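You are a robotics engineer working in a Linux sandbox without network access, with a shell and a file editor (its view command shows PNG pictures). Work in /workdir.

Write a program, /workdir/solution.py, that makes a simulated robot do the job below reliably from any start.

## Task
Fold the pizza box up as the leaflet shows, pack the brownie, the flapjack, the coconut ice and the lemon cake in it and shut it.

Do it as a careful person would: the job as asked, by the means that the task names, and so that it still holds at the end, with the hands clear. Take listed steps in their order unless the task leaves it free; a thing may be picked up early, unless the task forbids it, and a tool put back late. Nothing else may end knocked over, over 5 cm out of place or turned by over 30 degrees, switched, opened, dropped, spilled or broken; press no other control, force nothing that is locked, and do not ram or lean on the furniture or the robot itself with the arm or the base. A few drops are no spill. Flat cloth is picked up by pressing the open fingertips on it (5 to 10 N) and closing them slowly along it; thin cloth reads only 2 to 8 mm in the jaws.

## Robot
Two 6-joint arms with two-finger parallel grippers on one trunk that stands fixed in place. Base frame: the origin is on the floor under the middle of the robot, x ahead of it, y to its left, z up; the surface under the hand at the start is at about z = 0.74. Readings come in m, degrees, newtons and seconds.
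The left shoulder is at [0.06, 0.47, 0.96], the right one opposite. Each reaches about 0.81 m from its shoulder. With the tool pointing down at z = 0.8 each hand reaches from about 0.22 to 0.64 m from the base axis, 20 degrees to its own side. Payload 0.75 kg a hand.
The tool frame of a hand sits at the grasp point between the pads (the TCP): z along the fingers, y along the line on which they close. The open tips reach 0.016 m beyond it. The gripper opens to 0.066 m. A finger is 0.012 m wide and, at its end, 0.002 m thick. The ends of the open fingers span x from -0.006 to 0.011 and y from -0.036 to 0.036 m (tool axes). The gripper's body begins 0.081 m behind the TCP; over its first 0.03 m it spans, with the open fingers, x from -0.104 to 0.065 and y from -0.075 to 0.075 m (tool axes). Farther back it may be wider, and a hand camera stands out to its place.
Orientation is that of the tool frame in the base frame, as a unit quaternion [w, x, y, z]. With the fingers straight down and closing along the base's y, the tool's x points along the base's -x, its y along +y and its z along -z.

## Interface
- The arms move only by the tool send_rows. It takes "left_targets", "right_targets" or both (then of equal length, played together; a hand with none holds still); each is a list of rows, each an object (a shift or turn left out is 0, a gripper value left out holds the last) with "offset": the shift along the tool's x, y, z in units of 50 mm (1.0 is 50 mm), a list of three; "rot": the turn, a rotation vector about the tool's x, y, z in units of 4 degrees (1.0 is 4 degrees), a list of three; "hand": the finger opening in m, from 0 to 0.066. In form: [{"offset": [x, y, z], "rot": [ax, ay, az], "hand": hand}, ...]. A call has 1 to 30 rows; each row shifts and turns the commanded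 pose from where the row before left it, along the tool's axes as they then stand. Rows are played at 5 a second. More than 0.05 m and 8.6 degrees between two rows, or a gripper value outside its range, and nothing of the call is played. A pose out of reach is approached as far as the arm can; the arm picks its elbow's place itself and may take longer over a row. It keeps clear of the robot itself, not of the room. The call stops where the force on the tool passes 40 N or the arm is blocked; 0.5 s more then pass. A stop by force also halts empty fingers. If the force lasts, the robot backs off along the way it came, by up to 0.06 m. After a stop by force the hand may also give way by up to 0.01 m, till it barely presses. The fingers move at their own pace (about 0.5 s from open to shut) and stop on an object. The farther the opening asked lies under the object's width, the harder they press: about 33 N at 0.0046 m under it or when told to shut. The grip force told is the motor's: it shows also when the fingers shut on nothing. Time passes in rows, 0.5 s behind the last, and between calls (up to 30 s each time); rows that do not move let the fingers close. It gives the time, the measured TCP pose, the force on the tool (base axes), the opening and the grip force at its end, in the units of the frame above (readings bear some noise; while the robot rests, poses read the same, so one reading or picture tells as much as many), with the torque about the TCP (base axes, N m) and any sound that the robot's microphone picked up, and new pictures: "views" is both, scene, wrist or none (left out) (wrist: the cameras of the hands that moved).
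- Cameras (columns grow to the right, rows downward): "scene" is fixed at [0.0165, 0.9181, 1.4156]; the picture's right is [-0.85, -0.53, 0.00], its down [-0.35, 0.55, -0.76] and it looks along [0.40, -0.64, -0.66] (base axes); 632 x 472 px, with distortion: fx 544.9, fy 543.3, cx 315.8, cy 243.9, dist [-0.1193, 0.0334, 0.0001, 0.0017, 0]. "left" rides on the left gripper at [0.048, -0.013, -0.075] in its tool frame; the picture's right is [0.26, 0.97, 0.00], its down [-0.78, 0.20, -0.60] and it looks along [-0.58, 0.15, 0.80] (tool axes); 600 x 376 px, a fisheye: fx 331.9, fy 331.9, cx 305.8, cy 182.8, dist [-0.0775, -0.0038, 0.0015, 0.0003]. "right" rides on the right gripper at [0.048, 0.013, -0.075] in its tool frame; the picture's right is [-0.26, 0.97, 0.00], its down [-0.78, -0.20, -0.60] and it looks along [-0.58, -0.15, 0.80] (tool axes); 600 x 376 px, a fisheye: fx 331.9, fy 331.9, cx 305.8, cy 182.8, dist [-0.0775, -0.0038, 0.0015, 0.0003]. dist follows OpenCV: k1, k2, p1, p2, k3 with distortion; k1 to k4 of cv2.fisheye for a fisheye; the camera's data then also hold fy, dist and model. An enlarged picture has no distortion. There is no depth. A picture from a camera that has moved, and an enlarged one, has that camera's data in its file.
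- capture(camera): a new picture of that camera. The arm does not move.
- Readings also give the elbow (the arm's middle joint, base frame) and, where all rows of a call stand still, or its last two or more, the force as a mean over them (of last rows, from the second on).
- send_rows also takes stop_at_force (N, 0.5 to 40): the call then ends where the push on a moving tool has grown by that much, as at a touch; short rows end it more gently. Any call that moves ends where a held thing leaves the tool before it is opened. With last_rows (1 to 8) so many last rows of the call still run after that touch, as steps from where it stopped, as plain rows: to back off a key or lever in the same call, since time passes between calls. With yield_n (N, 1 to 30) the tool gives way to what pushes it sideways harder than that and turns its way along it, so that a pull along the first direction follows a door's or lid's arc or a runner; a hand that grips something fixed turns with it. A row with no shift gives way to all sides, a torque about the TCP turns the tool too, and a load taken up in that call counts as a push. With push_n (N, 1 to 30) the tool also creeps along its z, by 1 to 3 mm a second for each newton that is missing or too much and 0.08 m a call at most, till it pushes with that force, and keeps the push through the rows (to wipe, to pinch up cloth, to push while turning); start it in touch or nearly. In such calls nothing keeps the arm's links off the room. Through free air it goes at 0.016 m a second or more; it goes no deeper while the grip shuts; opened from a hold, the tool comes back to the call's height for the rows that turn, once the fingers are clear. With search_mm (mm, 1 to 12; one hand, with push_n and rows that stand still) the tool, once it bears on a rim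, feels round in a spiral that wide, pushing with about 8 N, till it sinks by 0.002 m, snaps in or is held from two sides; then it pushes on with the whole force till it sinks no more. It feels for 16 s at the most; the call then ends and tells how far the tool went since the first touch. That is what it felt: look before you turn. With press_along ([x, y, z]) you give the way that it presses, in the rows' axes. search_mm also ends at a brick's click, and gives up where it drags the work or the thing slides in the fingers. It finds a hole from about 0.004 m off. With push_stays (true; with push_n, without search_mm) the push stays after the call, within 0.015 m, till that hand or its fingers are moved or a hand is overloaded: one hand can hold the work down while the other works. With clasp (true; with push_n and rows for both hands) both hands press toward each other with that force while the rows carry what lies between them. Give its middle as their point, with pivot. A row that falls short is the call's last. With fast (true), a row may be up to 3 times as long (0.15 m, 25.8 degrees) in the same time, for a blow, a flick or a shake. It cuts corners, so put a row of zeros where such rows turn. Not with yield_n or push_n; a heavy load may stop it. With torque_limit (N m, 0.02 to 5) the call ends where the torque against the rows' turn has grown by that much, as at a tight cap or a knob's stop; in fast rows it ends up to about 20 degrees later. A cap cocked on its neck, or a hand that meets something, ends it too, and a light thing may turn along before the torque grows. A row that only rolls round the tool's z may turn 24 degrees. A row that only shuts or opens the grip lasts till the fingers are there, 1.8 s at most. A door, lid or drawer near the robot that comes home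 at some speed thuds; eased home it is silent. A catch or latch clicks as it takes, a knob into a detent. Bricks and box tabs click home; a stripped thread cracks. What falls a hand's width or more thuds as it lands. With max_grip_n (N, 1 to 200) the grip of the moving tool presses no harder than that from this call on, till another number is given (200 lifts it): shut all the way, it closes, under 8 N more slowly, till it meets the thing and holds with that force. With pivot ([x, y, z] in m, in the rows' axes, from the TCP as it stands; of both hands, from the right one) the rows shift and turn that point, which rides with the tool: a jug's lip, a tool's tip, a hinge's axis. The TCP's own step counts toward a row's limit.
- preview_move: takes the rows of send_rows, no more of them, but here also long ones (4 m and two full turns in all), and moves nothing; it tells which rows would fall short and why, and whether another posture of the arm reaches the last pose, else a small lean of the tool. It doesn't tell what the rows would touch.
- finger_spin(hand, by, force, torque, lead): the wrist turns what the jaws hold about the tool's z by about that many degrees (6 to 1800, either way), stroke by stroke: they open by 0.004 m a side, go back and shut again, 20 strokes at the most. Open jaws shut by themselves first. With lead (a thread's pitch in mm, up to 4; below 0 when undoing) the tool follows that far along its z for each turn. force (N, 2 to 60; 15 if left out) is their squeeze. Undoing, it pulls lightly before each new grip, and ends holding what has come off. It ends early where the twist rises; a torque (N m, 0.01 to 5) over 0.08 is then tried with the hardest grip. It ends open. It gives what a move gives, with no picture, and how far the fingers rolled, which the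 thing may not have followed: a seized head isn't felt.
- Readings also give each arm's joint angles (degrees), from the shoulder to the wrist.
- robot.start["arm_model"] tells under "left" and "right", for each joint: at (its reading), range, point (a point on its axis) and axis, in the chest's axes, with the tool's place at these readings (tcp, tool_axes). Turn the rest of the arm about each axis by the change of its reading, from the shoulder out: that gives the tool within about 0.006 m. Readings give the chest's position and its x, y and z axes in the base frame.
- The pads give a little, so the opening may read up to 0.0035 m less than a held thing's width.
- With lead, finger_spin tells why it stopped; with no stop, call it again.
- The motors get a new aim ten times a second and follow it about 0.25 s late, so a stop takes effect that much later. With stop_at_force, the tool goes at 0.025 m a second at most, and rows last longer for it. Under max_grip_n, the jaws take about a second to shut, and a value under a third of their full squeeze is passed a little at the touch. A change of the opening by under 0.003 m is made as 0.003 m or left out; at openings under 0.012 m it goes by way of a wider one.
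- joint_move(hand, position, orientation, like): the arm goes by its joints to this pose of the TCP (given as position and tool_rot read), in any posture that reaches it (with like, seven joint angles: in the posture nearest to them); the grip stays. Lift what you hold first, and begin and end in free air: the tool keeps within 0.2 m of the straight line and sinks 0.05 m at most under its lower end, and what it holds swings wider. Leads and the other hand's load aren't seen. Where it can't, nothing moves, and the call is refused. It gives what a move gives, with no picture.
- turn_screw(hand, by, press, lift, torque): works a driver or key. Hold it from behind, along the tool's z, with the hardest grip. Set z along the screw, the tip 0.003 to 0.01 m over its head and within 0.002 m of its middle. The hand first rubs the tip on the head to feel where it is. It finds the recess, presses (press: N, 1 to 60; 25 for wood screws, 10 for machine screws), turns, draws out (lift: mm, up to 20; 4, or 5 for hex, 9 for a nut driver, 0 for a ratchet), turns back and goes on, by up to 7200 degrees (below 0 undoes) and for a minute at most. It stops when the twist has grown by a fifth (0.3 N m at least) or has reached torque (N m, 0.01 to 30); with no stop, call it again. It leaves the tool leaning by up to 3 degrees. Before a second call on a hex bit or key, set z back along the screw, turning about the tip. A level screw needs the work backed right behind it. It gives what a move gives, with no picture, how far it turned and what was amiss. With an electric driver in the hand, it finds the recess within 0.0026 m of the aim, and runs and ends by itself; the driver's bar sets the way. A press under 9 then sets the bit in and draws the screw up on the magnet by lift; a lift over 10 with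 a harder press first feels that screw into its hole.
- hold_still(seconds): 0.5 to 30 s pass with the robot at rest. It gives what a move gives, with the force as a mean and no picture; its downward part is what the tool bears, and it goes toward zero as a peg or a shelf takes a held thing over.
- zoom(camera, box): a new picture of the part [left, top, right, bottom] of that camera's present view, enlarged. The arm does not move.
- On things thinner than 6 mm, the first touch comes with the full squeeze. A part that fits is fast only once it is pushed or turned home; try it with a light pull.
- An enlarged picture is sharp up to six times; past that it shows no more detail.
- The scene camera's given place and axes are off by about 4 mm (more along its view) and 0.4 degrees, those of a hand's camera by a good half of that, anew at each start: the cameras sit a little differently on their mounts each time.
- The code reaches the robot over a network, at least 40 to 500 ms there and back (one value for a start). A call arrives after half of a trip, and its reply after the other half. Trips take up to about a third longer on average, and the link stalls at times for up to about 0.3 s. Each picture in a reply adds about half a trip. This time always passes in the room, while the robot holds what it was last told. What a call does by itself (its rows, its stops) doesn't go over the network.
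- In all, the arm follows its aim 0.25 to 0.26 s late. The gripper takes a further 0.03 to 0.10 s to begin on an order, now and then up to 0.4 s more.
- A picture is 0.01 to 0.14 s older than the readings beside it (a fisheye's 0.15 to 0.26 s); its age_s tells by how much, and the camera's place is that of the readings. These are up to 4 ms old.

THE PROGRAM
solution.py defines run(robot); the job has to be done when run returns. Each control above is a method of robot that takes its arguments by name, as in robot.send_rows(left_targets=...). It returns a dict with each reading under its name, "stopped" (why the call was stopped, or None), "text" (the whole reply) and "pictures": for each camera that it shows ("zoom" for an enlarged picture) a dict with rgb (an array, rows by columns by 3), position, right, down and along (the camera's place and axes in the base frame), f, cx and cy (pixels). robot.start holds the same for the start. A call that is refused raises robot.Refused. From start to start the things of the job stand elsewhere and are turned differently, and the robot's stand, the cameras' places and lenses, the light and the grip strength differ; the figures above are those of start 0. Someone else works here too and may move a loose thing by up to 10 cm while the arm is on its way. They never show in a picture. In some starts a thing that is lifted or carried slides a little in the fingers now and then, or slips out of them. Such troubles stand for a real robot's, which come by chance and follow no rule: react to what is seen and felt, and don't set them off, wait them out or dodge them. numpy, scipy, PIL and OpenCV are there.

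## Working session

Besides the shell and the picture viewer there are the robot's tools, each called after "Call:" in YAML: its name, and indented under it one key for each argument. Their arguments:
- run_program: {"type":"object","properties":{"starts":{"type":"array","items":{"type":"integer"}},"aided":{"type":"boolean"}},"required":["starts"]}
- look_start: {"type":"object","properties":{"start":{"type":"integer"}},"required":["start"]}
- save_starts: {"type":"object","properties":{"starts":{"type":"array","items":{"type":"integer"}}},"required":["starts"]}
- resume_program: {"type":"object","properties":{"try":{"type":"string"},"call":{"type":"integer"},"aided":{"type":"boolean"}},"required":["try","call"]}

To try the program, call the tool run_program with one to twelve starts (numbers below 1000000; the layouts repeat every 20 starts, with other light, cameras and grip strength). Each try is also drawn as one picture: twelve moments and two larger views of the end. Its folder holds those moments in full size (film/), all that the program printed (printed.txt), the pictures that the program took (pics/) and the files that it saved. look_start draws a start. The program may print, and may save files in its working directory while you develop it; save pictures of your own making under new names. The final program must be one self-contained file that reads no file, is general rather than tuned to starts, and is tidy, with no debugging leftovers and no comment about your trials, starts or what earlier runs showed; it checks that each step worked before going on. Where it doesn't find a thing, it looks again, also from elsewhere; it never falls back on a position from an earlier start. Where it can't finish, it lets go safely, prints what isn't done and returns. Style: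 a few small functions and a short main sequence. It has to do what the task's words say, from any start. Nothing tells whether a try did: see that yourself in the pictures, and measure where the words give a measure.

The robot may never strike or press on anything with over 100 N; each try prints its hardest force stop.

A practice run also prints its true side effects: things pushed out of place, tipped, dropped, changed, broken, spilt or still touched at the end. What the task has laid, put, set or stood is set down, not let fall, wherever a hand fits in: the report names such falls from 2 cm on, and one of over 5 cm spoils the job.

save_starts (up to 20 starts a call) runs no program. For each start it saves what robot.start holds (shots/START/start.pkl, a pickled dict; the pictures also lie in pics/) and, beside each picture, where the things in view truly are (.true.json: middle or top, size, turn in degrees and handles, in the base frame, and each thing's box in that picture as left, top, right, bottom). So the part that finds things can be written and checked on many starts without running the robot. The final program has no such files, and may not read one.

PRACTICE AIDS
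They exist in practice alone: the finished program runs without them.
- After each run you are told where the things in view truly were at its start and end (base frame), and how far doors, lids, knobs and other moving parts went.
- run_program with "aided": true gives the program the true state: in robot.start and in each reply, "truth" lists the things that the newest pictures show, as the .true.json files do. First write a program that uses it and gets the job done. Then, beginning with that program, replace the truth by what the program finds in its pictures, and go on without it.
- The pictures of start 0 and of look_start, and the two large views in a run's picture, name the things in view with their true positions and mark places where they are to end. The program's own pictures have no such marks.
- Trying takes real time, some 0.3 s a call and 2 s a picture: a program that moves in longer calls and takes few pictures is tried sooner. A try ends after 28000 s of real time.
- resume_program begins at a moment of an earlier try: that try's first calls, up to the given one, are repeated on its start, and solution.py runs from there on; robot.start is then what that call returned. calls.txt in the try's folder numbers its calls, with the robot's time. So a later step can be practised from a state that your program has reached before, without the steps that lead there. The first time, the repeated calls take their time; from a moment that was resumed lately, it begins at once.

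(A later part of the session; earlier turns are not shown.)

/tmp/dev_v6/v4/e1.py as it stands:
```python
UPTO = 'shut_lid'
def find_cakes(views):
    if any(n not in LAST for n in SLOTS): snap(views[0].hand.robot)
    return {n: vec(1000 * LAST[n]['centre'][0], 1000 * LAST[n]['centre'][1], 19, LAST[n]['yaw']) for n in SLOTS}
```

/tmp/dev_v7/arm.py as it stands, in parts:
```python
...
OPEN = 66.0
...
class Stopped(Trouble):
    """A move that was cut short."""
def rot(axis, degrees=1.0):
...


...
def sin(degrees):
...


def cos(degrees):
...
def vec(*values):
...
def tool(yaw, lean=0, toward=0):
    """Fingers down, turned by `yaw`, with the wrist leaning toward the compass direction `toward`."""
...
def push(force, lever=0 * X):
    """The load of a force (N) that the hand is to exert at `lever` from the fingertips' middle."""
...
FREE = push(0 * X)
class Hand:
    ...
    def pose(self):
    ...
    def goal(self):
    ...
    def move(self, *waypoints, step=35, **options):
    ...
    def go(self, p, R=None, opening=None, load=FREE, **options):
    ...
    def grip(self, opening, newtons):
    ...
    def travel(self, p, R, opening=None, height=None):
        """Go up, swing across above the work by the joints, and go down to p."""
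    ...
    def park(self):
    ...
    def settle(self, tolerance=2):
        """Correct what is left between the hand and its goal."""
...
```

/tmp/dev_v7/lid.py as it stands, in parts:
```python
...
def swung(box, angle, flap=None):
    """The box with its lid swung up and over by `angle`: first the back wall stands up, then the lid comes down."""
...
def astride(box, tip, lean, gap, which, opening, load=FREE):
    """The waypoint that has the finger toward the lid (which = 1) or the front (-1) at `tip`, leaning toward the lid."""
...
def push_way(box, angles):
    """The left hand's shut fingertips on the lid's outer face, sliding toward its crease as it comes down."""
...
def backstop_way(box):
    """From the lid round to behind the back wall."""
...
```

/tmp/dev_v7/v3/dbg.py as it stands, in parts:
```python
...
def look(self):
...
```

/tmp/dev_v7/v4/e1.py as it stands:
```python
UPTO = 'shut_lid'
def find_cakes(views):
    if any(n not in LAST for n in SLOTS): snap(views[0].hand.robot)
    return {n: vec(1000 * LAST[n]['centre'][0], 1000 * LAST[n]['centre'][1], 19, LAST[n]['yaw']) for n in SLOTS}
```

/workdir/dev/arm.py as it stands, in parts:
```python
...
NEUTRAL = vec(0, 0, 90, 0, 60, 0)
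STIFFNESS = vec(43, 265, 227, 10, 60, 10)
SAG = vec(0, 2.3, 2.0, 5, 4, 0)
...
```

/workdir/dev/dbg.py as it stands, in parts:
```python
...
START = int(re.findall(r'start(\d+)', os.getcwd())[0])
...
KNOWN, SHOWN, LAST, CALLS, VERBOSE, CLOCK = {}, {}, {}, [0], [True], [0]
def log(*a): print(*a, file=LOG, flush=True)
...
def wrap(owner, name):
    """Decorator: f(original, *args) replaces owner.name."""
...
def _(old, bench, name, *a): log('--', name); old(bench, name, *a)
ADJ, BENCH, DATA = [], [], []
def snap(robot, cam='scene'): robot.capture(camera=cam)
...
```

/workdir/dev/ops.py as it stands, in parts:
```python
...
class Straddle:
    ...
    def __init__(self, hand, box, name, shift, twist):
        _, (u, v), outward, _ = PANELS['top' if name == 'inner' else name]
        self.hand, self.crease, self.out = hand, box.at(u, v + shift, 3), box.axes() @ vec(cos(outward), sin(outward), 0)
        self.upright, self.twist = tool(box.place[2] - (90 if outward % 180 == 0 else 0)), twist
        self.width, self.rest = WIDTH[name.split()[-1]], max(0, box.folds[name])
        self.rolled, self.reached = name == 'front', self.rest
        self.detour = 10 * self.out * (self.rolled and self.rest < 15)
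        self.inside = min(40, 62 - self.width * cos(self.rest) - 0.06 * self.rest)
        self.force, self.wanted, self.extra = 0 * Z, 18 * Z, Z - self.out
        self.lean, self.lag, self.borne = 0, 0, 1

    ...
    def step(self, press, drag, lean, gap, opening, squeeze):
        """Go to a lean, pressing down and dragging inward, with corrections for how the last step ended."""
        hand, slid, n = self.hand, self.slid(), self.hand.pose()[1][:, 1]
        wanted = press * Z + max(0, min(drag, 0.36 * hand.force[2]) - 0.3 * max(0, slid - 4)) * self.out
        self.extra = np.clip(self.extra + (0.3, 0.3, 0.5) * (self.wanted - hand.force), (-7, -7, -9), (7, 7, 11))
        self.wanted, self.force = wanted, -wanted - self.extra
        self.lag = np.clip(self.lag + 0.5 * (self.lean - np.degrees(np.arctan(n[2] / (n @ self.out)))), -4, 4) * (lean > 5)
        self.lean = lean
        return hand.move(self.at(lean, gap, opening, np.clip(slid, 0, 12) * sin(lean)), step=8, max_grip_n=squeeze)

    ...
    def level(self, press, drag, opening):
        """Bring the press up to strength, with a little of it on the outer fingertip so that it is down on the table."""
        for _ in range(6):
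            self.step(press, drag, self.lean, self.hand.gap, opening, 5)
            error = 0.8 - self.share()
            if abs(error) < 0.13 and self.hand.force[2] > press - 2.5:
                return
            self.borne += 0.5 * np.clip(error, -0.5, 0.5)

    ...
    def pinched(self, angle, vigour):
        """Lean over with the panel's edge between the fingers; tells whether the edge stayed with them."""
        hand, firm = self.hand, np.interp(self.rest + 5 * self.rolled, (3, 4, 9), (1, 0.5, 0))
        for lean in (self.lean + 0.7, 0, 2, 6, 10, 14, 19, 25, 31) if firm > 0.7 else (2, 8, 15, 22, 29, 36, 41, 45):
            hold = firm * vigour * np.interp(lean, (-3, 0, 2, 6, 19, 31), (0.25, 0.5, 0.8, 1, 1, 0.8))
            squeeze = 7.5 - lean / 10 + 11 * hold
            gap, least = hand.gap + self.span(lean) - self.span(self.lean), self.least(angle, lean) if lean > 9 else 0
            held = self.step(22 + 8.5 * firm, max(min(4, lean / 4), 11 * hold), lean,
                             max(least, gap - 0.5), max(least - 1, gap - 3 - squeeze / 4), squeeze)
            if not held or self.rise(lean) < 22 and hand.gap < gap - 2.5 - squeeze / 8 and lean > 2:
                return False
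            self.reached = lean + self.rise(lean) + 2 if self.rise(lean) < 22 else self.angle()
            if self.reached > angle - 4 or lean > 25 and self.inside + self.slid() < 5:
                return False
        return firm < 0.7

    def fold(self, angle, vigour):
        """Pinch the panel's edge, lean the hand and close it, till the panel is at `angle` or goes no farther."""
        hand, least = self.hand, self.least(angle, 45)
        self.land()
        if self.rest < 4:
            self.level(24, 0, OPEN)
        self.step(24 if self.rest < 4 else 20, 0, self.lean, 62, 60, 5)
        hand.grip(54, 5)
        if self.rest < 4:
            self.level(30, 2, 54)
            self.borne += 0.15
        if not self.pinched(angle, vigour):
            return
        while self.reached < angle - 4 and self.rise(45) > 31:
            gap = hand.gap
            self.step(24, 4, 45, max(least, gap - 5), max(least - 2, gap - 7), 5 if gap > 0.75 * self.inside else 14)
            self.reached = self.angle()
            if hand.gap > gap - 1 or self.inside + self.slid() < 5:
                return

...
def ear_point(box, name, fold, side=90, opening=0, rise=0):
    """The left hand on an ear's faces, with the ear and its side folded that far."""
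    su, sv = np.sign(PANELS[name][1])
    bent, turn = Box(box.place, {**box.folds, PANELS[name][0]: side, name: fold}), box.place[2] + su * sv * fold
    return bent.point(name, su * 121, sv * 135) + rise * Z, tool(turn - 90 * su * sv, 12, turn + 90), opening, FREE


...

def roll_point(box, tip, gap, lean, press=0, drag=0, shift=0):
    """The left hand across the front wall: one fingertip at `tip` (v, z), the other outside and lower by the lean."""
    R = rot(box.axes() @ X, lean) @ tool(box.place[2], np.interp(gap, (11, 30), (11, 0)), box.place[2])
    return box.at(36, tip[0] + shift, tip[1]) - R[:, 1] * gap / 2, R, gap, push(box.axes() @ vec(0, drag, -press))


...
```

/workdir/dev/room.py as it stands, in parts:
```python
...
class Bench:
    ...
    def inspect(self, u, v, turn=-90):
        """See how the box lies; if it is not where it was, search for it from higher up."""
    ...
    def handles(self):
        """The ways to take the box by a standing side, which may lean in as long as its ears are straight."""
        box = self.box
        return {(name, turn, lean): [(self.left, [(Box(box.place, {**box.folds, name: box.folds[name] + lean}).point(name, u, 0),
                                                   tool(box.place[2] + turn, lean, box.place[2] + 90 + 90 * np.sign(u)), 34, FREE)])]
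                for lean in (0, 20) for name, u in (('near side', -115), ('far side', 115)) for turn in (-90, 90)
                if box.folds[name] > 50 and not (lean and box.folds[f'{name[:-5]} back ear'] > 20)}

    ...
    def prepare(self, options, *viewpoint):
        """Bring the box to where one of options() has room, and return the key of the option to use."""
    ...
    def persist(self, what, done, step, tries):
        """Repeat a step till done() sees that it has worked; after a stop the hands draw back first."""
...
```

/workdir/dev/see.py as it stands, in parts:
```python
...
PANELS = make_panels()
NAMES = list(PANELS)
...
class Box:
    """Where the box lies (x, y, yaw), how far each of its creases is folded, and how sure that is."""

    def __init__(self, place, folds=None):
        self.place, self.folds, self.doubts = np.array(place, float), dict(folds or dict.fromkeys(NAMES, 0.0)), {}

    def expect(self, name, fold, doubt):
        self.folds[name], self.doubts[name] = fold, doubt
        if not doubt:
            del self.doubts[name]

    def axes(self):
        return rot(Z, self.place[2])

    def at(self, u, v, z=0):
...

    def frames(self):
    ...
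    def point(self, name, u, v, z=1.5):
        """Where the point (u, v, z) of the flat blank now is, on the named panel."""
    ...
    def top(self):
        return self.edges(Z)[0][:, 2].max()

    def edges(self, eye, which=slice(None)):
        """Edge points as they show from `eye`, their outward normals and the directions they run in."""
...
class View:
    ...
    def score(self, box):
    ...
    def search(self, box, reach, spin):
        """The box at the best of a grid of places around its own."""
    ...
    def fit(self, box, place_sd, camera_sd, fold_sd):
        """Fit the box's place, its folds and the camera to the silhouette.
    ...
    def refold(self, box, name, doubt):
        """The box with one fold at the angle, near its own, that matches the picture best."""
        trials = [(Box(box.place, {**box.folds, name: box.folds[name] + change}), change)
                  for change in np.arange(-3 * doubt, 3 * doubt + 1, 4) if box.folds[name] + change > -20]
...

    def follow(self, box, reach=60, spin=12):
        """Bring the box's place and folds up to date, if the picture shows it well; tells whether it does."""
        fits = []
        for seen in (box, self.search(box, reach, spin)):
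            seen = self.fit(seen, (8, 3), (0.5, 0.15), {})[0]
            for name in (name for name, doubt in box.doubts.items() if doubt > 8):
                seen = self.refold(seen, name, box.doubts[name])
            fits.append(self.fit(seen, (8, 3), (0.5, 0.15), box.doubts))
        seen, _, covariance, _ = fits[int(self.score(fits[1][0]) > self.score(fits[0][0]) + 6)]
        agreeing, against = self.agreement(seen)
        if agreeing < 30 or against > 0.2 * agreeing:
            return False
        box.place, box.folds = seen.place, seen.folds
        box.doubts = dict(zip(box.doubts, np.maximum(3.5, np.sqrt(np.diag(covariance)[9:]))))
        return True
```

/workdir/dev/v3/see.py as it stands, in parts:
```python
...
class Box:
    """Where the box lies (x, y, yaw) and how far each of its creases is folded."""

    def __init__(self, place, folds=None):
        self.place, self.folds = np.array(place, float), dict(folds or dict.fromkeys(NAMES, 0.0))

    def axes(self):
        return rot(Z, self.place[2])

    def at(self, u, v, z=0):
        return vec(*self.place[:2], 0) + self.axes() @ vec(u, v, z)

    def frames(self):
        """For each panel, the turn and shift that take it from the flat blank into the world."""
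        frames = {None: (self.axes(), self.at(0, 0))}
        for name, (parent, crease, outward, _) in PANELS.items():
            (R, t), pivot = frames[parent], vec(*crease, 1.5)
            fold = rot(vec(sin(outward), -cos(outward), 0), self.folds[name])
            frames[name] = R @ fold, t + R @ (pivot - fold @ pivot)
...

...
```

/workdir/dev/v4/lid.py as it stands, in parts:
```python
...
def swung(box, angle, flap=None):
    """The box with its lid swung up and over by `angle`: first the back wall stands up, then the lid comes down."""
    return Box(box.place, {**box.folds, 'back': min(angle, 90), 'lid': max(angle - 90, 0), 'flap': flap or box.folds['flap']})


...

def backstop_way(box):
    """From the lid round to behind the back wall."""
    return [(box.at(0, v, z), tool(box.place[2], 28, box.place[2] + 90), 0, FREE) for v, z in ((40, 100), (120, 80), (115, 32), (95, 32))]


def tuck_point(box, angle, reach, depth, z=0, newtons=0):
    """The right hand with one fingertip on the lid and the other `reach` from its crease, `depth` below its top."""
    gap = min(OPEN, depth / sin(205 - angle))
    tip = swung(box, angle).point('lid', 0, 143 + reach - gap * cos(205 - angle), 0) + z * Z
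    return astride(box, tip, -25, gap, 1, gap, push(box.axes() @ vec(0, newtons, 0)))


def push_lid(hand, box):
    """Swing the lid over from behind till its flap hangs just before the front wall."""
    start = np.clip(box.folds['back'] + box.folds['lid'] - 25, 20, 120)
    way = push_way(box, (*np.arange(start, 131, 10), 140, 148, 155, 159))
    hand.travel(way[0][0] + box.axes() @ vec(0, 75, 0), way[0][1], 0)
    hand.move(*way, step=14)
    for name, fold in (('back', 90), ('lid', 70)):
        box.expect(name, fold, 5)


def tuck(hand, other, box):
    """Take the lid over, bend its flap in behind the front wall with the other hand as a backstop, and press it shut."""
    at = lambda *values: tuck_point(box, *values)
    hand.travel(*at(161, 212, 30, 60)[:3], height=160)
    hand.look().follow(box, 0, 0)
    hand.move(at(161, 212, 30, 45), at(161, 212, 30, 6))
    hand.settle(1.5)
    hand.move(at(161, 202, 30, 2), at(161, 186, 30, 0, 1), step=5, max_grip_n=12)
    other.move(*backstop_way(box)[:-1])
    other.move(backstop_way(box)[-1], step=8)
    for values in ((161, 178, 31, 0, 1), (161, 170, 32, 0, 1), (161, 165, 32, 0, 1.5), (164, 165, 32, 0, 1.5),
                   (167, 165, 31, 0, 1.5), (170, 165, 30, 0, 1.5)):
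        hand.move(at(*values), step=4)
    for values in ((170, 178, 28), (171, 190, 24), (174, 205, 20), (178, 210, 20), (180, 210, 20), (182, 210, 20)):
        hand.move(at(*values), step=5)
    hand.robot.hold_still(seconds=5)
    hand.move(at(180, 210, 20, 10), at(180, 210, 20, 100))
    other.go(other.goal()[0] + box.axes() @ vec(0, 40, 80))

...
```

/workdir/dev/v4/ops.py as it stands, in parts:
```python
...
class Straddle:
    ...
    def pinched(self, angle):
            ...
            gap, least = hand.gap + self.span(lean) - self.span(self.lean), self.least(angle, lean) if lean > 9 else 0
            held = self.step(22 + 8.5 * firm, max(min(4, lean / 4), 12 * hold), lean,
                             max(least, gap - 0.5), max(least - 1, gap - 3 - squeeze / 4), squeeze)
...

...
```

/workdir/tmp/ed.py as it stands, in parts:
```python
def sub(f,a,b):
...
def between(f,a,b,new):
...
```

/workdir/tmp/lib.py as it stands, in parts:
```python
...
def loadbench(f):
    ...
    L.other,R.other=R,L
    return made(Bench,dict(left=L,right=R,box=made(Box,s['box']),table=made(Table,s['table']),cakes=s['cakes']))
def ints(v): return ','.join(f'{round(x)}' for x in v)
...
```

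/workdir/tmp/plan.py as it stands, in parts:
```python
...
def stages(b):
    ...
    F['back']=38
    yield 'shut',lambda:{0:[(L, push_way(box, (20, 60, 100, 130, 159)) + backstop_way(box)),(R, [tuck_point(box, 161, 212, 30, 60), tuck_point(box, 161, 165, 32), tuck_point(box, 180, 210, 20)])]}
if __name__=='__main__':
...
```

```bash
cd /workdir; cp -r dev /tmp/dev_v8
cd tmp; cat > e.py <<'E'
from ed import *
sub('arm','STIFFNESS = vec(43, 265, 227, 10, 60, 10)','STIFFNESS = vec(68, 280, 215, 74, 130, 22)')
sub('ops','self.borne += 0.5 * np.clip(error, -0.5, 0.5)','self.borne += 1.1 * np.clip(error, -0.5, 0.5) - 0.5 * (error < -0.13)')
sub('ops','self.borne += 0.15','self.borne += 0.2')
sub('ops','for lean in (self.lean + 0.7, 0, 2, 6, 10, 14, 19, 25, 31) if firm > 0.7','for lean in (self.lean + 0.4, -1.3, 0, 2, 5, 9, 14, 19, 25, 31) if firm > 0.7')
sub('ops','np.interp(lean, (-3, 0, 2, 6, 19, 31), (0.25, 0.5, 0.8, 1, 1, 0.8))','np.interp(lean, (-3, 0, 2, 19, 31), (0.3, 0.85, 1, 1, 0.8))')
sub('ops','max(min(4, lean / 4), 11 * hold)','max(min(4, lean / 4), 12 * hold)')
sub('ops','0.36 * hand.force[2]','0.38 * hand.force[2]')
sub('ops','self.force, self.wanted, self.extra = 0 * Z, 18 * Z, Z - self.out','self.force, self.wanted, self.extra = 0 * Z, 18 * Z, Z')
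# alternatives
sub('see','''    """Where the box lies (x, y, yaw), how far each of its creases is folded, and how sure that is."""

    def __init__(self, place, folds=None):
        self.place, self.folds, self.doubts = np.array(place, float), dict(folds or dict.fromkeys(NAMES, 0.0)), {}

    def expect(self, name, fold, doubt):
        self.folds[name], self.doubts[name] = fold, doubt
        if not doubt:
            del self.doubts[name]
''','''    """Where the box lies (x, y, yaw) and how far each of its creases is folded.

    `doubts` tells how unsure some of the folds are, and `outcomes` what else the last step may have led to."""

    def __init__(self, place, folds=None):
        self.place, self.folds = np.array(place, float), dict(folds or dict.fromkeys(NAMES, 0.0))
        self.doubts, self.outcomes = {}, []

    def bent(self, folds):
        return Box(self.place, {**self.folds, **folds})

    def guesses(self):
        return [self.bent(folds) for folds in ({}, *self.outcomes)]

    def expect(self, name, fold, doubt):
        self.folds[name], self.doubts[name] = fold, doubt
''')
sub('see','''        return self.edges(Z)[0][:, 2].max()''','''        return max(guess.edges(Z)[0][:, 2].max() for guess in self.guesses())''')
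sub('see','''        trials = [(Box(box.place, {**box.folds, name: box.folds[name] + change}), change)''','''        trials = [(box.bent({name: box.folds[name] + change}), change)''')
between('see','        fits = []\n','        agreeing, against','''        fits = []
        for guess in box.guesses():
            for seen, favour in ((guess, 6), (self.search(guess, reach, spin), 0)):
                seen = self.fit(seen, (8, 3), (0.5, 0.15), {})[0]
                for name in (name for name, doubt in box.doubts.items() if doubt > 8):
                    seen = self.refold(seen, name, box.doubts[name])
                seen, _, covariance, _ = self.fit(seen, (8, 3), (0.5, 0.15), box.doubts)
                fits.append((self.score(seen) + favour, seen, covariance))
        _, seen, covariance = max(fits, key=lambda fit: fit[0])
''')
sub('see','        box.place, box.folds = seen.place, seen.folds\n','        box.place, box.folds, box.outcomes = seen.place, seen.folds, []\n')
sub('room','Box(box.place, {**box.folds, name: box.folds[name] + lean}).point','box.bent({name: box.folds[name] + lean}).point')
sub('ops','Box(box.place, {**box.folds, PANELS[name][0]: side, name: fold})','box.bent({PANELS[name][0]: side, name: fold})')
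between('ops','def roll_point',None,'''LOCKED = {'front': 90, 'top': 78, 'inner': 101, 'near side': 89, 'far side': 89, 'near front ear': 90, 'far front ear': 90}
SPRUNG = {'front': 51, 'top': 2, 'inner': 85, 'near side': 81, 'far side': 81, 'near front ear': 81, 'far front ear': 81}


def roll_point(box, tip, gap, lean, press=0, drag=0):
    """The left hand across the front wall: one fingertip at `tip` (v, z), the other outside and lower by the lean."""
    R = rot(box.axes() @ X, lean) @ tool(box.place[2], np.interp(gap, (11, 30), (8, 0)), box.place[2])
    return box.at(52, *tip) - R[:, 1] * gap / 2, R, gap, push(box.axes() @ vec(0, drag, -press))


def hold_way(box):
    """The right hand coming down on the faces of the near side."""
    R = rot(box.axes() @ Y, -8) @ tool(box.place[2] + 90, 22, box.place[2] - 90)
    return [(box.at(-92, 8, 36) - back * R[:, 2], R, 34, FREE) for back in (85, 0)]


def press_way(box):
    """The right hand's shut fingertips coming down on the front wall's top."""
    R = tool(box.place[2] + 90, 18, box.place[2] + 177)
    return [(box.at(-58, v, z) - back * R[:, 2], R, 0, push(-newtons * Z))
            for v, z, back, newtons in ((-220, 80, 40, 0), (-84, 110, 40, 0), (-84, 66, 0, 0), (-84, 56, 0, 34))]


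def roll_over(hand, other, box):
    """Stand the front wall up, push the inner wall down over the ears and pinch the two walls together.

    The other hand keeps the box from sliding. Ears that get dragged in spring back as the hand eases off."""
    at = lambda *values: roll_point(box, *values)
    _, v, z = (box.point('inner', 0, -184) - box.at(0, 0)) @ box.axes()
    hand.travel(*at((v - 2, 108), 54, 4)[:3])
    other.travel(*press_way(box)[0][:3])
    other.move(press_way(box)[1], *hold_way(box))
    other.grip(0, 14)
    hand.move(at((v - 2, max(z, 66) + 8), 54, 6), at((min(v + 8, -76), max(z, 70) - 4), 54, 12), at((-76, 65), 52, 18, 1), step=12)
    hand.move(at((-62, 64), 46, 20, 1, 1), step=6, max_grip_n=14)
    for drag in (1.5, 3, 4):
        hand.move(*[at((-53, 64), 42, 20, 0, drag)] * 3, step=4)
        hand.move(at((-54, 52), 40, 18, 3, drag), at((-58, 43), 36, 14, 5, drag), at((-63, 37), 31, 10, 6, 1.5), step=4)
        if rolled := hand.pose()[0][2] < hand.goal()[0][2] + 6:
            break
    other.grip(34, 200)
    other.move(hold_way(box)[0], press_way(box)[1])
    if rolled:
        hand.move(at((-74, 28), 20, 5, 7, 1), at((-82, 20), 11, 0, 5), step=5)
        hand.grip(0, 20)
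        hand.move((*at((-83, 19), 10, 0)[:2], None, push(-6 * Z)))
        hand.grip(0, 8)
    return rolled and 6.5 < hand.gap < 17


def press_top(hand, box):
    """Press on the front wall's top, harder and harder, till the tabs click into their slots."""
    hand.look().follow(box, 0, 0)
    away, above, near, on = press_way(box)
    hand.move(near)
    hand.settle(1.5)
    with suppress(Stopped):
        for newtons in (8, 16, 22, 26, 30, 33, 36):
            hand.move((*on[:3], push(-newtons * Z)))
            if 'click' in hand.reply['text']:
                break
    hand.move(near, above)


def lock_front(bench):
    box, left, right, viewpoint = bench.box, bench.left, bench.right, (-90, -40, 0)
    rolling = lambda: [roll_point(box, *values) for values in (((-105, 90), 54, 6), ((-76, 65), 52, 18), ((-82, 19), 11, 0))]

    def done():
        bench.inspect(*viewpoint)
        return box.folds['front'] > 80 and box.folds['top'] > 60

    def step():
        bench.prepare(lambda: {0: [(right, press_way(box) + hold_way(box)), (left, rolling())]}, *viewpoint)
        outcomes = [SPRUNG]
        try:
            if roll_over(left, right, box):
                outcomes = [LOCKED, {**SPRUNG, 'top': 32}]
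                box.folds.update({**LOCKED, 'top': 57, 'inner': 121})
                box.doubts = {}
                press_top(right, box)
        finally:
            box.folds.update(outcomes[0])
            box.outcomes, box.doubts = outcomes[1:], {'front': 5, 'top': 4, 'inner': 6}
        right.move(press_way(box)[0])
        left.grip(min(OPEN, left.gap + 24), 200)
        left.go(left.goal()[0] + 95 * Z)

    bench.persist('the inner wall is not locked', done, step, 5)
    box.folds.update(LOCKED)


''')
sub('lid',"""    return Box(box.place, {**box.folds, 'back': min(angle, 90), 'lid': max(angle - 90, 0), 'flap': flap or box.folds['flap']})""",
"""    return box.bent({'back': min(angle, 90), 'lid': max(angle - 90, 0), 'flap': flap or box.folds['flap']})""")
between('lid','def backstop_way',None,'''def backstop_way(box):
    """From the lid round to behind the back wall."""
    return [(box.at(0, v, z), tool(box.place[2], 28, box.place[2] + 90), 0, FREE) for v, z in ((40, 105), (135, 85), (135, 32), (95, 32))]


def tuck_point(box, angle, reach, depth, z=0, newtons=0, lean=25):
    """The right hand with one fingertip on the lid and the other `reach` from its crease, `depth` below its top."""
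    slope = 180 - angle + lean
    gap = min(OPEN, depth / sin(slope))
    tip = swung(box, angle).point('lid', 0, 143 + reach - gap * cos(slope), 0) + z * Z
    return astride(box, tip, -lean, gap, 1, gap, push(box.axes() @ vec(0, newtons, 0)))


def push_lid(hand, box):
    """Swing the lid over from behind till its flap hangs just before the front wall."""
    start = np.clip(box.folds['back'] + box.folds['lid'] - 25, 20, 50)
    way = push_way(box, (*np.arange(start, 131, 10), 140, 148, 155, 159))
    hand.travel(way[0][0] + box.axes() @ vec(0, 75, 0), way[0][1], 0)
    hand.move(*way, step=14)
    box.expect('back', 90, 3)
    box.expect('lid', 68, 5)


def tuck(hand, other, box):
    """Take the lid over, bend its flap in behind the front wall with the other hand as a backstop, and press it shut."""
    at = lambda *values: tuck_point(box, *values)
    hand.travel(*at(161, 212, 30, 60, 0, 18)[:3], height=160)
    hand.look().follow(box, 0, 0)
    hand.move(at(161, 212, 30, 45, 0, 18), at(161, 212, 30, 6, 0, 18))
    hand.settle(1.5)
    hand.move(at(161, 198, 30, 1, 0, 16), step=5, max_grip_n=12)
    other.move(*backstop_way(box)[:-1])
    other.move(backstop_way(box)[-1], step=8)
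    for values in ((161, 186, 30, 0, 1), (161, 178, 31, 0, 1.5), (161, 170, 32, 0, 2), (161, 165, 32, 0, 2.5),
                   (164, 165, 32, 0, 2.5), (167, 165, 31, 0, 2.5), (170, 165, 30, 0, 2.5)):
        hand.move(at(*values), step=4)
    for values in ((170, 178, 28), (171, 190, 24), (174, 205, 20), (178, 210, 20), (180, 210, 20), (182, 210, 20)):
        hand.move(at(*values), step=5)
    other.go(other.goal()[0] + box.axes() @ vec(0, 60, 40))
    other.park()
    hand.move(at(180, 210, 20, 10), at(180, 210, 20, 100))


def shut_lid(bench):
    box, viewpoint = bench.box, (-90, 40, 0)
    ways = lambda: [(bench.left, push_way(box, (20, 60, 100, 130, 159)) + backstop_way(box)),
                    (bench.right, [tuck_point(box, *values) for values in
                                   ((161, 212, 30, 60, 0, 18), (161, 198, 30, 0, 0, 16), (161, 165, 32), (180, 210, 20))])]

    def done():
        bench.inspect(*viewpoint)
        return box.folds['back'] + box.folds['lid'] > 175 and box.folds['flap'] > 75

    def step():
        bench.prepare(lambda: {0: ways()}, *viewpoint)
        try:
            push_lid(bench.left, box)
            tuck(bench.right, bench.left, box)
        finally:
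            box.folds.update(back=88, lid=92, flap=88)
            box.doubts = {'back': 3, 'lid': 6, 'flap': 5}
            box.outcomes = [dict(back=back, lid=lid, flap=58) for back, lid in ((88, 88), (88, 68), (60, 47), (48, 40), (38, 10))]

    bench.persist('the lid is not shut', done, step, 4)


''')
E
python3 e.py; cd ..; grep -n "expect(.*, 0)" dev/*.py; grep -n "def load" -A6 dev/dbg.py | head -3; cd tmp; sed -i "s/    yield 'lock',.*/    yield 'lock',lambda:{0:[(R,press_way(box)+hold_way(box)),(L,[roll_point(box,*v) for v in (((-105, 90), 54, 6), ((-76, 65), 52, 18), ((-82, 19), 11, 0))])]}/; s/(R, \[tuck_point(box, 161, 212, 30, 60), /(R, [tuck_point(box, 161, 212, 30, 60, 0, 18), tuck_point(box, 161, 198, 30, 0, 0, 16), /" plan.py; sed -i "s/box=made(Box,s\['box'\])/box=made(Box,{'outcomes':[],**s['box']})/" lib.py; (python3 plan.py 1 7 12 & python3 plan.py 3 15 16; wait)
```

```text
120:def load(robot, file):
121-    s = pickle.load(open(file, 'rb'))
122-    left, right = (made(Hand, {**d, 'robot': robot, 'reply': robot.start}) for d in s['hands'])
#3  FS18 NS20 nb[370,216,-8]20 fb20 nf7 ff20 I20 F20 lock[360,174,8]7 fw13 nw[410,160,-8]20 fl20 raise17 shut6
#1  FS20 NS[400,244,0]20 nb7 fb7 nf[370,272,-16]20 ff[370,230,8]20 I[320,216,0]20 F20 lock[330,174,32]16 fw[380,146,0]20 nw12 fl20 raise5 shut20
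#15  FS19 NS[400,258,0]20 nb12 fb12 nf[370,272,-8]14 ff20 I20 F20 lock[320,174,32]17 fw[400,146,8]20 nw[390,146,-8]20 fl20 raise14 shut20
#7  FS20 NS[390,202,8]18 nb16 fb16 nf[340,230,0]20 ff20 I20 F20 lock[320,174,32]17 fw[380,132,8]20 nw[380,132,-8]20 fl19 raise10 shut20
#16  FS7 NS[390,118,16]18 nb17 fb20 nf6 ff[340,174,8]20 I13 F19 lock4/17 fw8 nw[390,20,0]20 fl17 raise[370,174,0]20 shut4/20
#12  FS20 NS[400,244,0]20 nb16 fb16 nf[360,230,0]16 ff14 I7 F20 lock[320,174,32]17 fw[390,132,0]20 nw17 fl20 raise[360,188,0]20 shut[360,160,0]20
```

```bash
cd /workdir/tmp; cat > e.py <<'E'
from ed import *
sub('ops','self.borne += 1.1 * np.clip(error, -0.5, 0.5) - 0.5 * (error < -0.13)','self.borne += min(error, 0.5) if error > -0.13 else -0.45')
sub('dbg','ADJ, BENCH, DATA = [], [], []','''@wrap(None, 'tuck')
def _(old, *a):
    if START in FAIL_TUCK and not SHOWN.get('failed'): SHOWN['failed'] = 1; log('  STOP injected at 0 N'); raise Stopped('injected')
    old(*a)
ADJ, BENCH, DATA = [], [], []''')
E
python3 e.py; cd ..; echo "UPTO = 'shut_lid'; FAIL_TUCK = (2, 8, 19)" > dev/e1.py; echo >> dev/e1.py; ./mk.sh dbg e1
```

```text
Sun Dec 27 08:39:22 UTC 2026
```

Call:
run_program:
  starts: [10,17,2,5,8,16,19,0,1,7,13,15]
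  aided: true

```text
start 10: the program ran to its end; ended at 1893 s after 1221 calls; force stops 1, the hardest at 40 N; side effects: none; picture: runs/068_start10/film.png
truly, at the start (base frame, m): pizza box middle [0.377, 0.117, 0.741], turned 21.0 degrees; brownie middle [0.372, -0.147, 0.759], turned 108.0 degrees; pizza box inside top [0.376, 0.118, 0.743], turned 21.0 degrees; flapjack middle [0.4, -0.228, 0.759], turned 110.0 degrees; coconut ice middle [0.467, -0.115, 0.759], turned 112.0 degrees; lemon cake middle [0.495, -0.197, 0.759], turned 109.0 degrees; pizza box right side middle [0.482, 0.157, 0.741], turned to 0.0 degrees (shut 90.0, open 0.0); pizza box back wall middle [0.335, 0.226, 0.741], turned to -0.0 degrees (shut 90.0, open 0.0); pizza box right back ear middle [0.439, 0.266, 0.741], turned to 0.0 degrees (shut 90.0, open 0.0); pizza box left side middle [0.273, 0.076, 0.741], turned to 0.0 degrees (shut 90.0, open 0.0); pizza box front wall middle [0.42, 0.007, 0.741], turned to -0.0 degrees (shut 90.0, open 0.0); square cake slab middle [0.434, -0.172, 0.744], turned 108.0 degrees; pizza box left back ear middle [0.23, 0.185, 0.741], turned to 0.0 degrees (shut 90.0, open 0.0); pizza box right front ear middle [0.524, 0.048, 0.741], turned to -0.0 degrees (shut 90.0, open 0.0); pizza box wall top middle [0.43, -0.02, 0.741], turned to -0.0 degrees (shut 90.0, open 0.0); pizza box left front ear middle [0.315, -0.034, 0.741], turned to -0.0 degrees (shut 90.0, open 0.0)
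truly, at the end (base frame, m): pizza box middle [0.287, 0.006, 0.741], turned -9.0 degrees; pizza box inside top [0.287, 0.008, 0.743], turned -9.0 degrees; square cake slab middle [0.433, -0.172, 0.744], turned 108.0 degrees; feeding bottle middle [0.44, -0.68, 0.793], turned -90.0 degrees; pizza box wall top middle [0.273, -0.081, 0.793], turned to 76.5 degrees (shut 90.0, open 0.0); pizza box front wall middle [0.272, -0.084, 0.767], turned to 89.6 degrees (shut 90.0, open 0.0); pizza box inner wall middle [0.273, -0.077, 0.769], turned to 102.5 degrees (shut 90.0, open 0.0); pizza box back wall middle [0.302, 0.098, 0.767], turned to 87.8 degrees (shut 90.0, open 0.0); feeding bottle middle [0.44, -0.77, 0.793], turned -110.0 degrees
truly, parts that move: pizza box right side turns from 90 (shut) to 0 (open) degrees: 0 at the start, 0 to 147.2 on the way, 89.7 at the end; pizza box back wall turns from 90 (shut) to 0 (open) degrees: -0 at the start, -1.5 to 90.7 on the way, 87.8 at the end; pizza box right back ear turns from 90 (shut) to 0 (open) degrees: 0 at the start, -31.2 to 163.2 on the way, 90.7 at the end; pizza box left side turns from 90 (shut) to 0 (open) degrees: 0 at the start, 0 to 137.6 on the way, 89.7 at the end; pizza box front wall turns from 90 (shut) to 0 (open) degrees: -0 at the start, -0.7 to 90.9 on the way, 89.6 at the end; pizza box left back ear turns from 90 (shut) to 0 (open) degrees: 0 at the start, -6.3 to 163.3 on the way, 90.6 at the end; pizza box right front ear turns from 90 (shut) to 0 (open) degrees: -0 at the start, -31.2 to 141.1 on the way, 89.6 at the end; pizza box wall top turns from 90 (shut) to 0 (open) degrees: -0 at the start, -0.4 to 80.6 on the way, 76.5 at the end

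start 17: the program ran to its end; ended at 1957 s after 1139 calls; force stops 1, the hardest at 43 N; side effects: none; picture: runs/068_start17/film.png
truly, at the start (base frame, m): pizza box middle [0.356, 0.141, 0.741], turned 31.0 degrees; brownie middle [0.446, -0.279, 0.759], turned -128.0 degrees; pizza box inside top [0.355, 0.142, 0.743], turned 31.0 degrees; flapjack middle [0.499, -0.211, 0.759], turned -127.0 degrees; coconut ice middle [0.367, -0.218, 0.759], turned -125.0 degrees; lemon cake middle [0.42, -0.15, 0.759], turned -128.0 degrees; pizza box front wall middle [0.416, 0.04, 0.741], turned to -0.0 degrees (shut 90.0, open 0.0); pizza box left side middle [0.259, 0.083, 0.741], turned to 0.0 degrees (shut 90.0, open 0.0); pizza box left front ear middle [0.32, -0.018, 0.741], turned to -0.0 degrees (shut 90.0, open 0.0); pizza box wall top middle [0.43, 0.015, 0.741], turned to -0.0 degrees (shut 90.0, open 0.0); pizza box inner wall middle [0.445, -0.009, 0.741], turned to -0.0 degrees (shut 90.0, open 0.0); pizza box right side middle [0.452, 0.198, 0.741], turned to 0.0 degrees (shut 90.0, open 0.0); square cake slab middle [0.433, -0.214, 0.744], turned -128.0 degrees; pizza box right front ear middle [0.512, 0.097, 0.741], turned to -0.0 degrees (shut 90.0, open 0.0); pizza box back wall middle [0.296, 0.241, 0.741], turned to -0.0 degrees (shut 90.0, open 0.0); pizza box left back ear middle [0.2, 0.183, 0.741], turned to 0.0 degrees (shut 90.0, open 0.0)
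truly, at the end (base frame, m): pizza box middle [0.291, 0.034, 0.741], turned -9.0 degrees; pizza box inside top [0.291, 0.036, 0.743], turned -9.0 degrees; square cake slab middle [0.433, -0.214, 0.744], turned -128.0 degrees; feeding bottle middle [0.44, -0.68, 0.793], turned -90.0 degrees; pizza box back wall middle [0.305, 0.126, 0.767], turned to 87.7 degrees (shut 90.0, open 0.0); pizza box wall top middle [0.277, -0.053, 0.793], turned to 73.9 degrees (shut 90.0, open 0.0); pizza box front wall middle [0.277, -0.056, 0.767], turned to 89.8 degrees (shut 90.0, open 0.0); pizza box inner wall middle [0.278, -0.05, 0.769], turned to 105.9 degrees (shut 90.0, open 0.0); feeding bottle middle [0.44, -0.77, 0.793], turned -110.0 degrees; pizza box lid middle [0.292, 0.041, 0.789], turned to 94.3 degrees (shut 90.0, open 0.0); pizza box left lid wing middle [0.21, 0.051, 0.769], turned to 88.0 degrees (shut 90.0, open 0.0)
truly, parts that move: pizza box front wall turns from 90 (shut) to 0 (open) degrees: -0 at the start, -1.1 to 90.5 on the way, 89.8 at the end; pizza box left side turns from 90 (shut) to 0 (open) degrees: 0 at the start, 0 to 139.8 on the way, 89.6 at the end; pizza box left front ear turns from 90 (shut) to 0 (open) degrees: -0 at the start, -10.7 to 141.4 on the way, 89.6 at the end; pizza box wall top turns from 90 (shut) to 0 (open) degrees: -0 at the start, -0.2 to 79.8 on the way, 73.9 at the end; pizza box inner wall turns from 90 (shut) to 0 (open) degrees: -0 at the start, -0.4 to 155.3 on the way, 105.9 at the end; pizza box right side turns from 90 (shut) to 0 (open) degrees: 0 at the start, 0 to 136.2 on the way, 89.6 at the end; pizza box right front ear turns from 90 (shut) to 0 (open) degrees: -0 at the start, -2.9 to 141.1 on the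 way, 89.6 at the end; pizza box back wall turns from 90 (shut) to 0 (open) degrees: -0 at the start, -1.1 to 90.7 on the way, 87.7 at the end

start 2: the program ran to its end; ended at 1461 s after 845 calls; force stops 1, the hardest at 41 N; side effects: none; picture: runs/068_start2/film.png
truly, at the start (base frame, m): pizza box middle [0.401, 0.159, 0.742], turned -8.0 degrees; brownie middle [0.351, -0.092, 0.759], turned 58.0 degrees; pizza box inside top [0.401, 0.161, 0.743], turned -8.0 degrees; flapjack middle [0.306, -0.165, 0.759], turned 60.0 degrees; coconut ice middle [0.436, -0.144, 0.759], turned 62.0 degrees; lemon cake middle [0.391, -0.218, 0.759], turned 59.0 degrees; square cake slab middle [0.371, -0.155, 0.744], turned 59.0 degrees; pizza box inner wall middle [0.378, -0.014, 0.742], turned to 0.0 degrees (shut 90.0, open 0.0); pizza box left front ear middle [0.274, 0.058, 0.742], turned to 0.0 degrees (shut 90.0, open 0.0); pizza box wall top middle [0.382, 0.015, 0.742], turned to -0.0 degrees (shut 90.0, open 0.0); pizza box left side middle [0.29, 0.174, 0.742], turned to -0.0 degrees (shut 90.0, open 0.0); pizza box front wall middle [0.386, 0.043, 0.742], turned to -0.0 degrees (shut 90.0, open 0.0); pizza box right front ear middle [0.497, 0.028, 0.742], turned to 0.0 degrees (shut 90.0, open 0.0); pizza box left back ear middle [0.306, 0.29, 0.742], turned to 0.0 degrees (shut 90.0, open 0.0); pizza box back wall middle [0.417, 0.276, 0.742], turned to 0.0 degrees (shut 90.0, open 0.0); pizza box right side middle [0.512, 0.145, 0.742], turned to 0.0 degrees (shut 90.0, open 0.0)
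truly, at the end (base frame, m): pizza box middle [0.386, 0.143, 0.742], turned -10.0 degrees; brownie middle [0.351, -0.092, 0.759], turned 58.0 degrees; pizza box inside top [0.386, 0.145, 0.743], turned -10.0 degrees; flapjack middle [0.306, -0.165, 0.759], turned 60.0 degrees; coconut ice middle [0.436, -0.144, 0.759], turned 62.0 degrees; lemon cake middle [0.391, -0.218, 0.759], turned 59.0 degrees; pizza box left lid wing middle [0.343, 0.386, 0.761], turned to 88.5 degrees (shut 90.0, open 0.0); pizza box left back ear middle [0.342, 0.237, 0.768], turned to 96.4 degrees (shut 90.0, open 0.0); pizza box lid middle [0.424, 0.369, 0.741], turned to 0.1 degrees (shut 90.0, open 0.0); pizza box lid flap middle [0.442, 0.475, 0.742], turned to 0.4 degrees (shut 90.0, open 0.0); square cake slab middle [0.371, -0.155, 0.744], turned 59.0 degrees; pizza box back wall middle [0.405, 0.258, 0.742], turned to -0.2 degrees (shut 90.0, open 0.0); pizza box right lid wing middle [0.508, 0.358, 0.761], turned to 83.6 degrees (shut 90.0, open 0.0); feeding bottle middle [0.44, -0.68, 0.793], turned -90.0 degrees; pizza box left side middle [0.3, 0.157, 0.767], turned to 88.9 degrees (shut 90.0, open 0.0); pizza box right back ear middle [0.458, 0.217, 0.768], turned to 96.5 degrees (shut 90.0, open 0.0)
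truly, parts that move: pizza box inner wall turns from 90 (shut) to 0 (open) degrees: 0 at the start, 0 to 149.9 on the way, 100.5 at the end; pizza box left front ear turns from 90 (shut) to 0 (open) degrees: 0 at the start, -2.4 to 142.1 on the way, 89.6 at the end; pizza box wall top turns from 90 (shut) to 0 (open) degrees: -0 at the start, -0.2 to 80.7 on the way, 78.5 at the end; pizza box left side turns from 90 (shut) to 0 (open) degrees: -0 at the start, -0 to 134.7 on the way, 88.9 at the end; pizza box front wall turns from 90 (shut) to 0 (open) degrees: -0 at the start, -2.3 to 93.1 on the way, 89.6 at the end; pizza box right front ear turns from 90 (shut) to 0 (open) degrees: 0 at the start, -4 to 140.9 on the way, 89.6 at the end; pizza box left back ear turns from 90 (shut) to 0 (open) degrees: 0 at the start, -2.3 to 163.1 on the way, 96.4 at the end; pizza box back wall turns from 90 (shut) to 0 (open) degrees: 0 at the start, -10.6 to 0.7 on the way, -0.2 at the end

start 5: the program ran to its end; ended at 1062 s after 673 calls; force stops 0; side effects: none; picture: runs/068_start5/film.png
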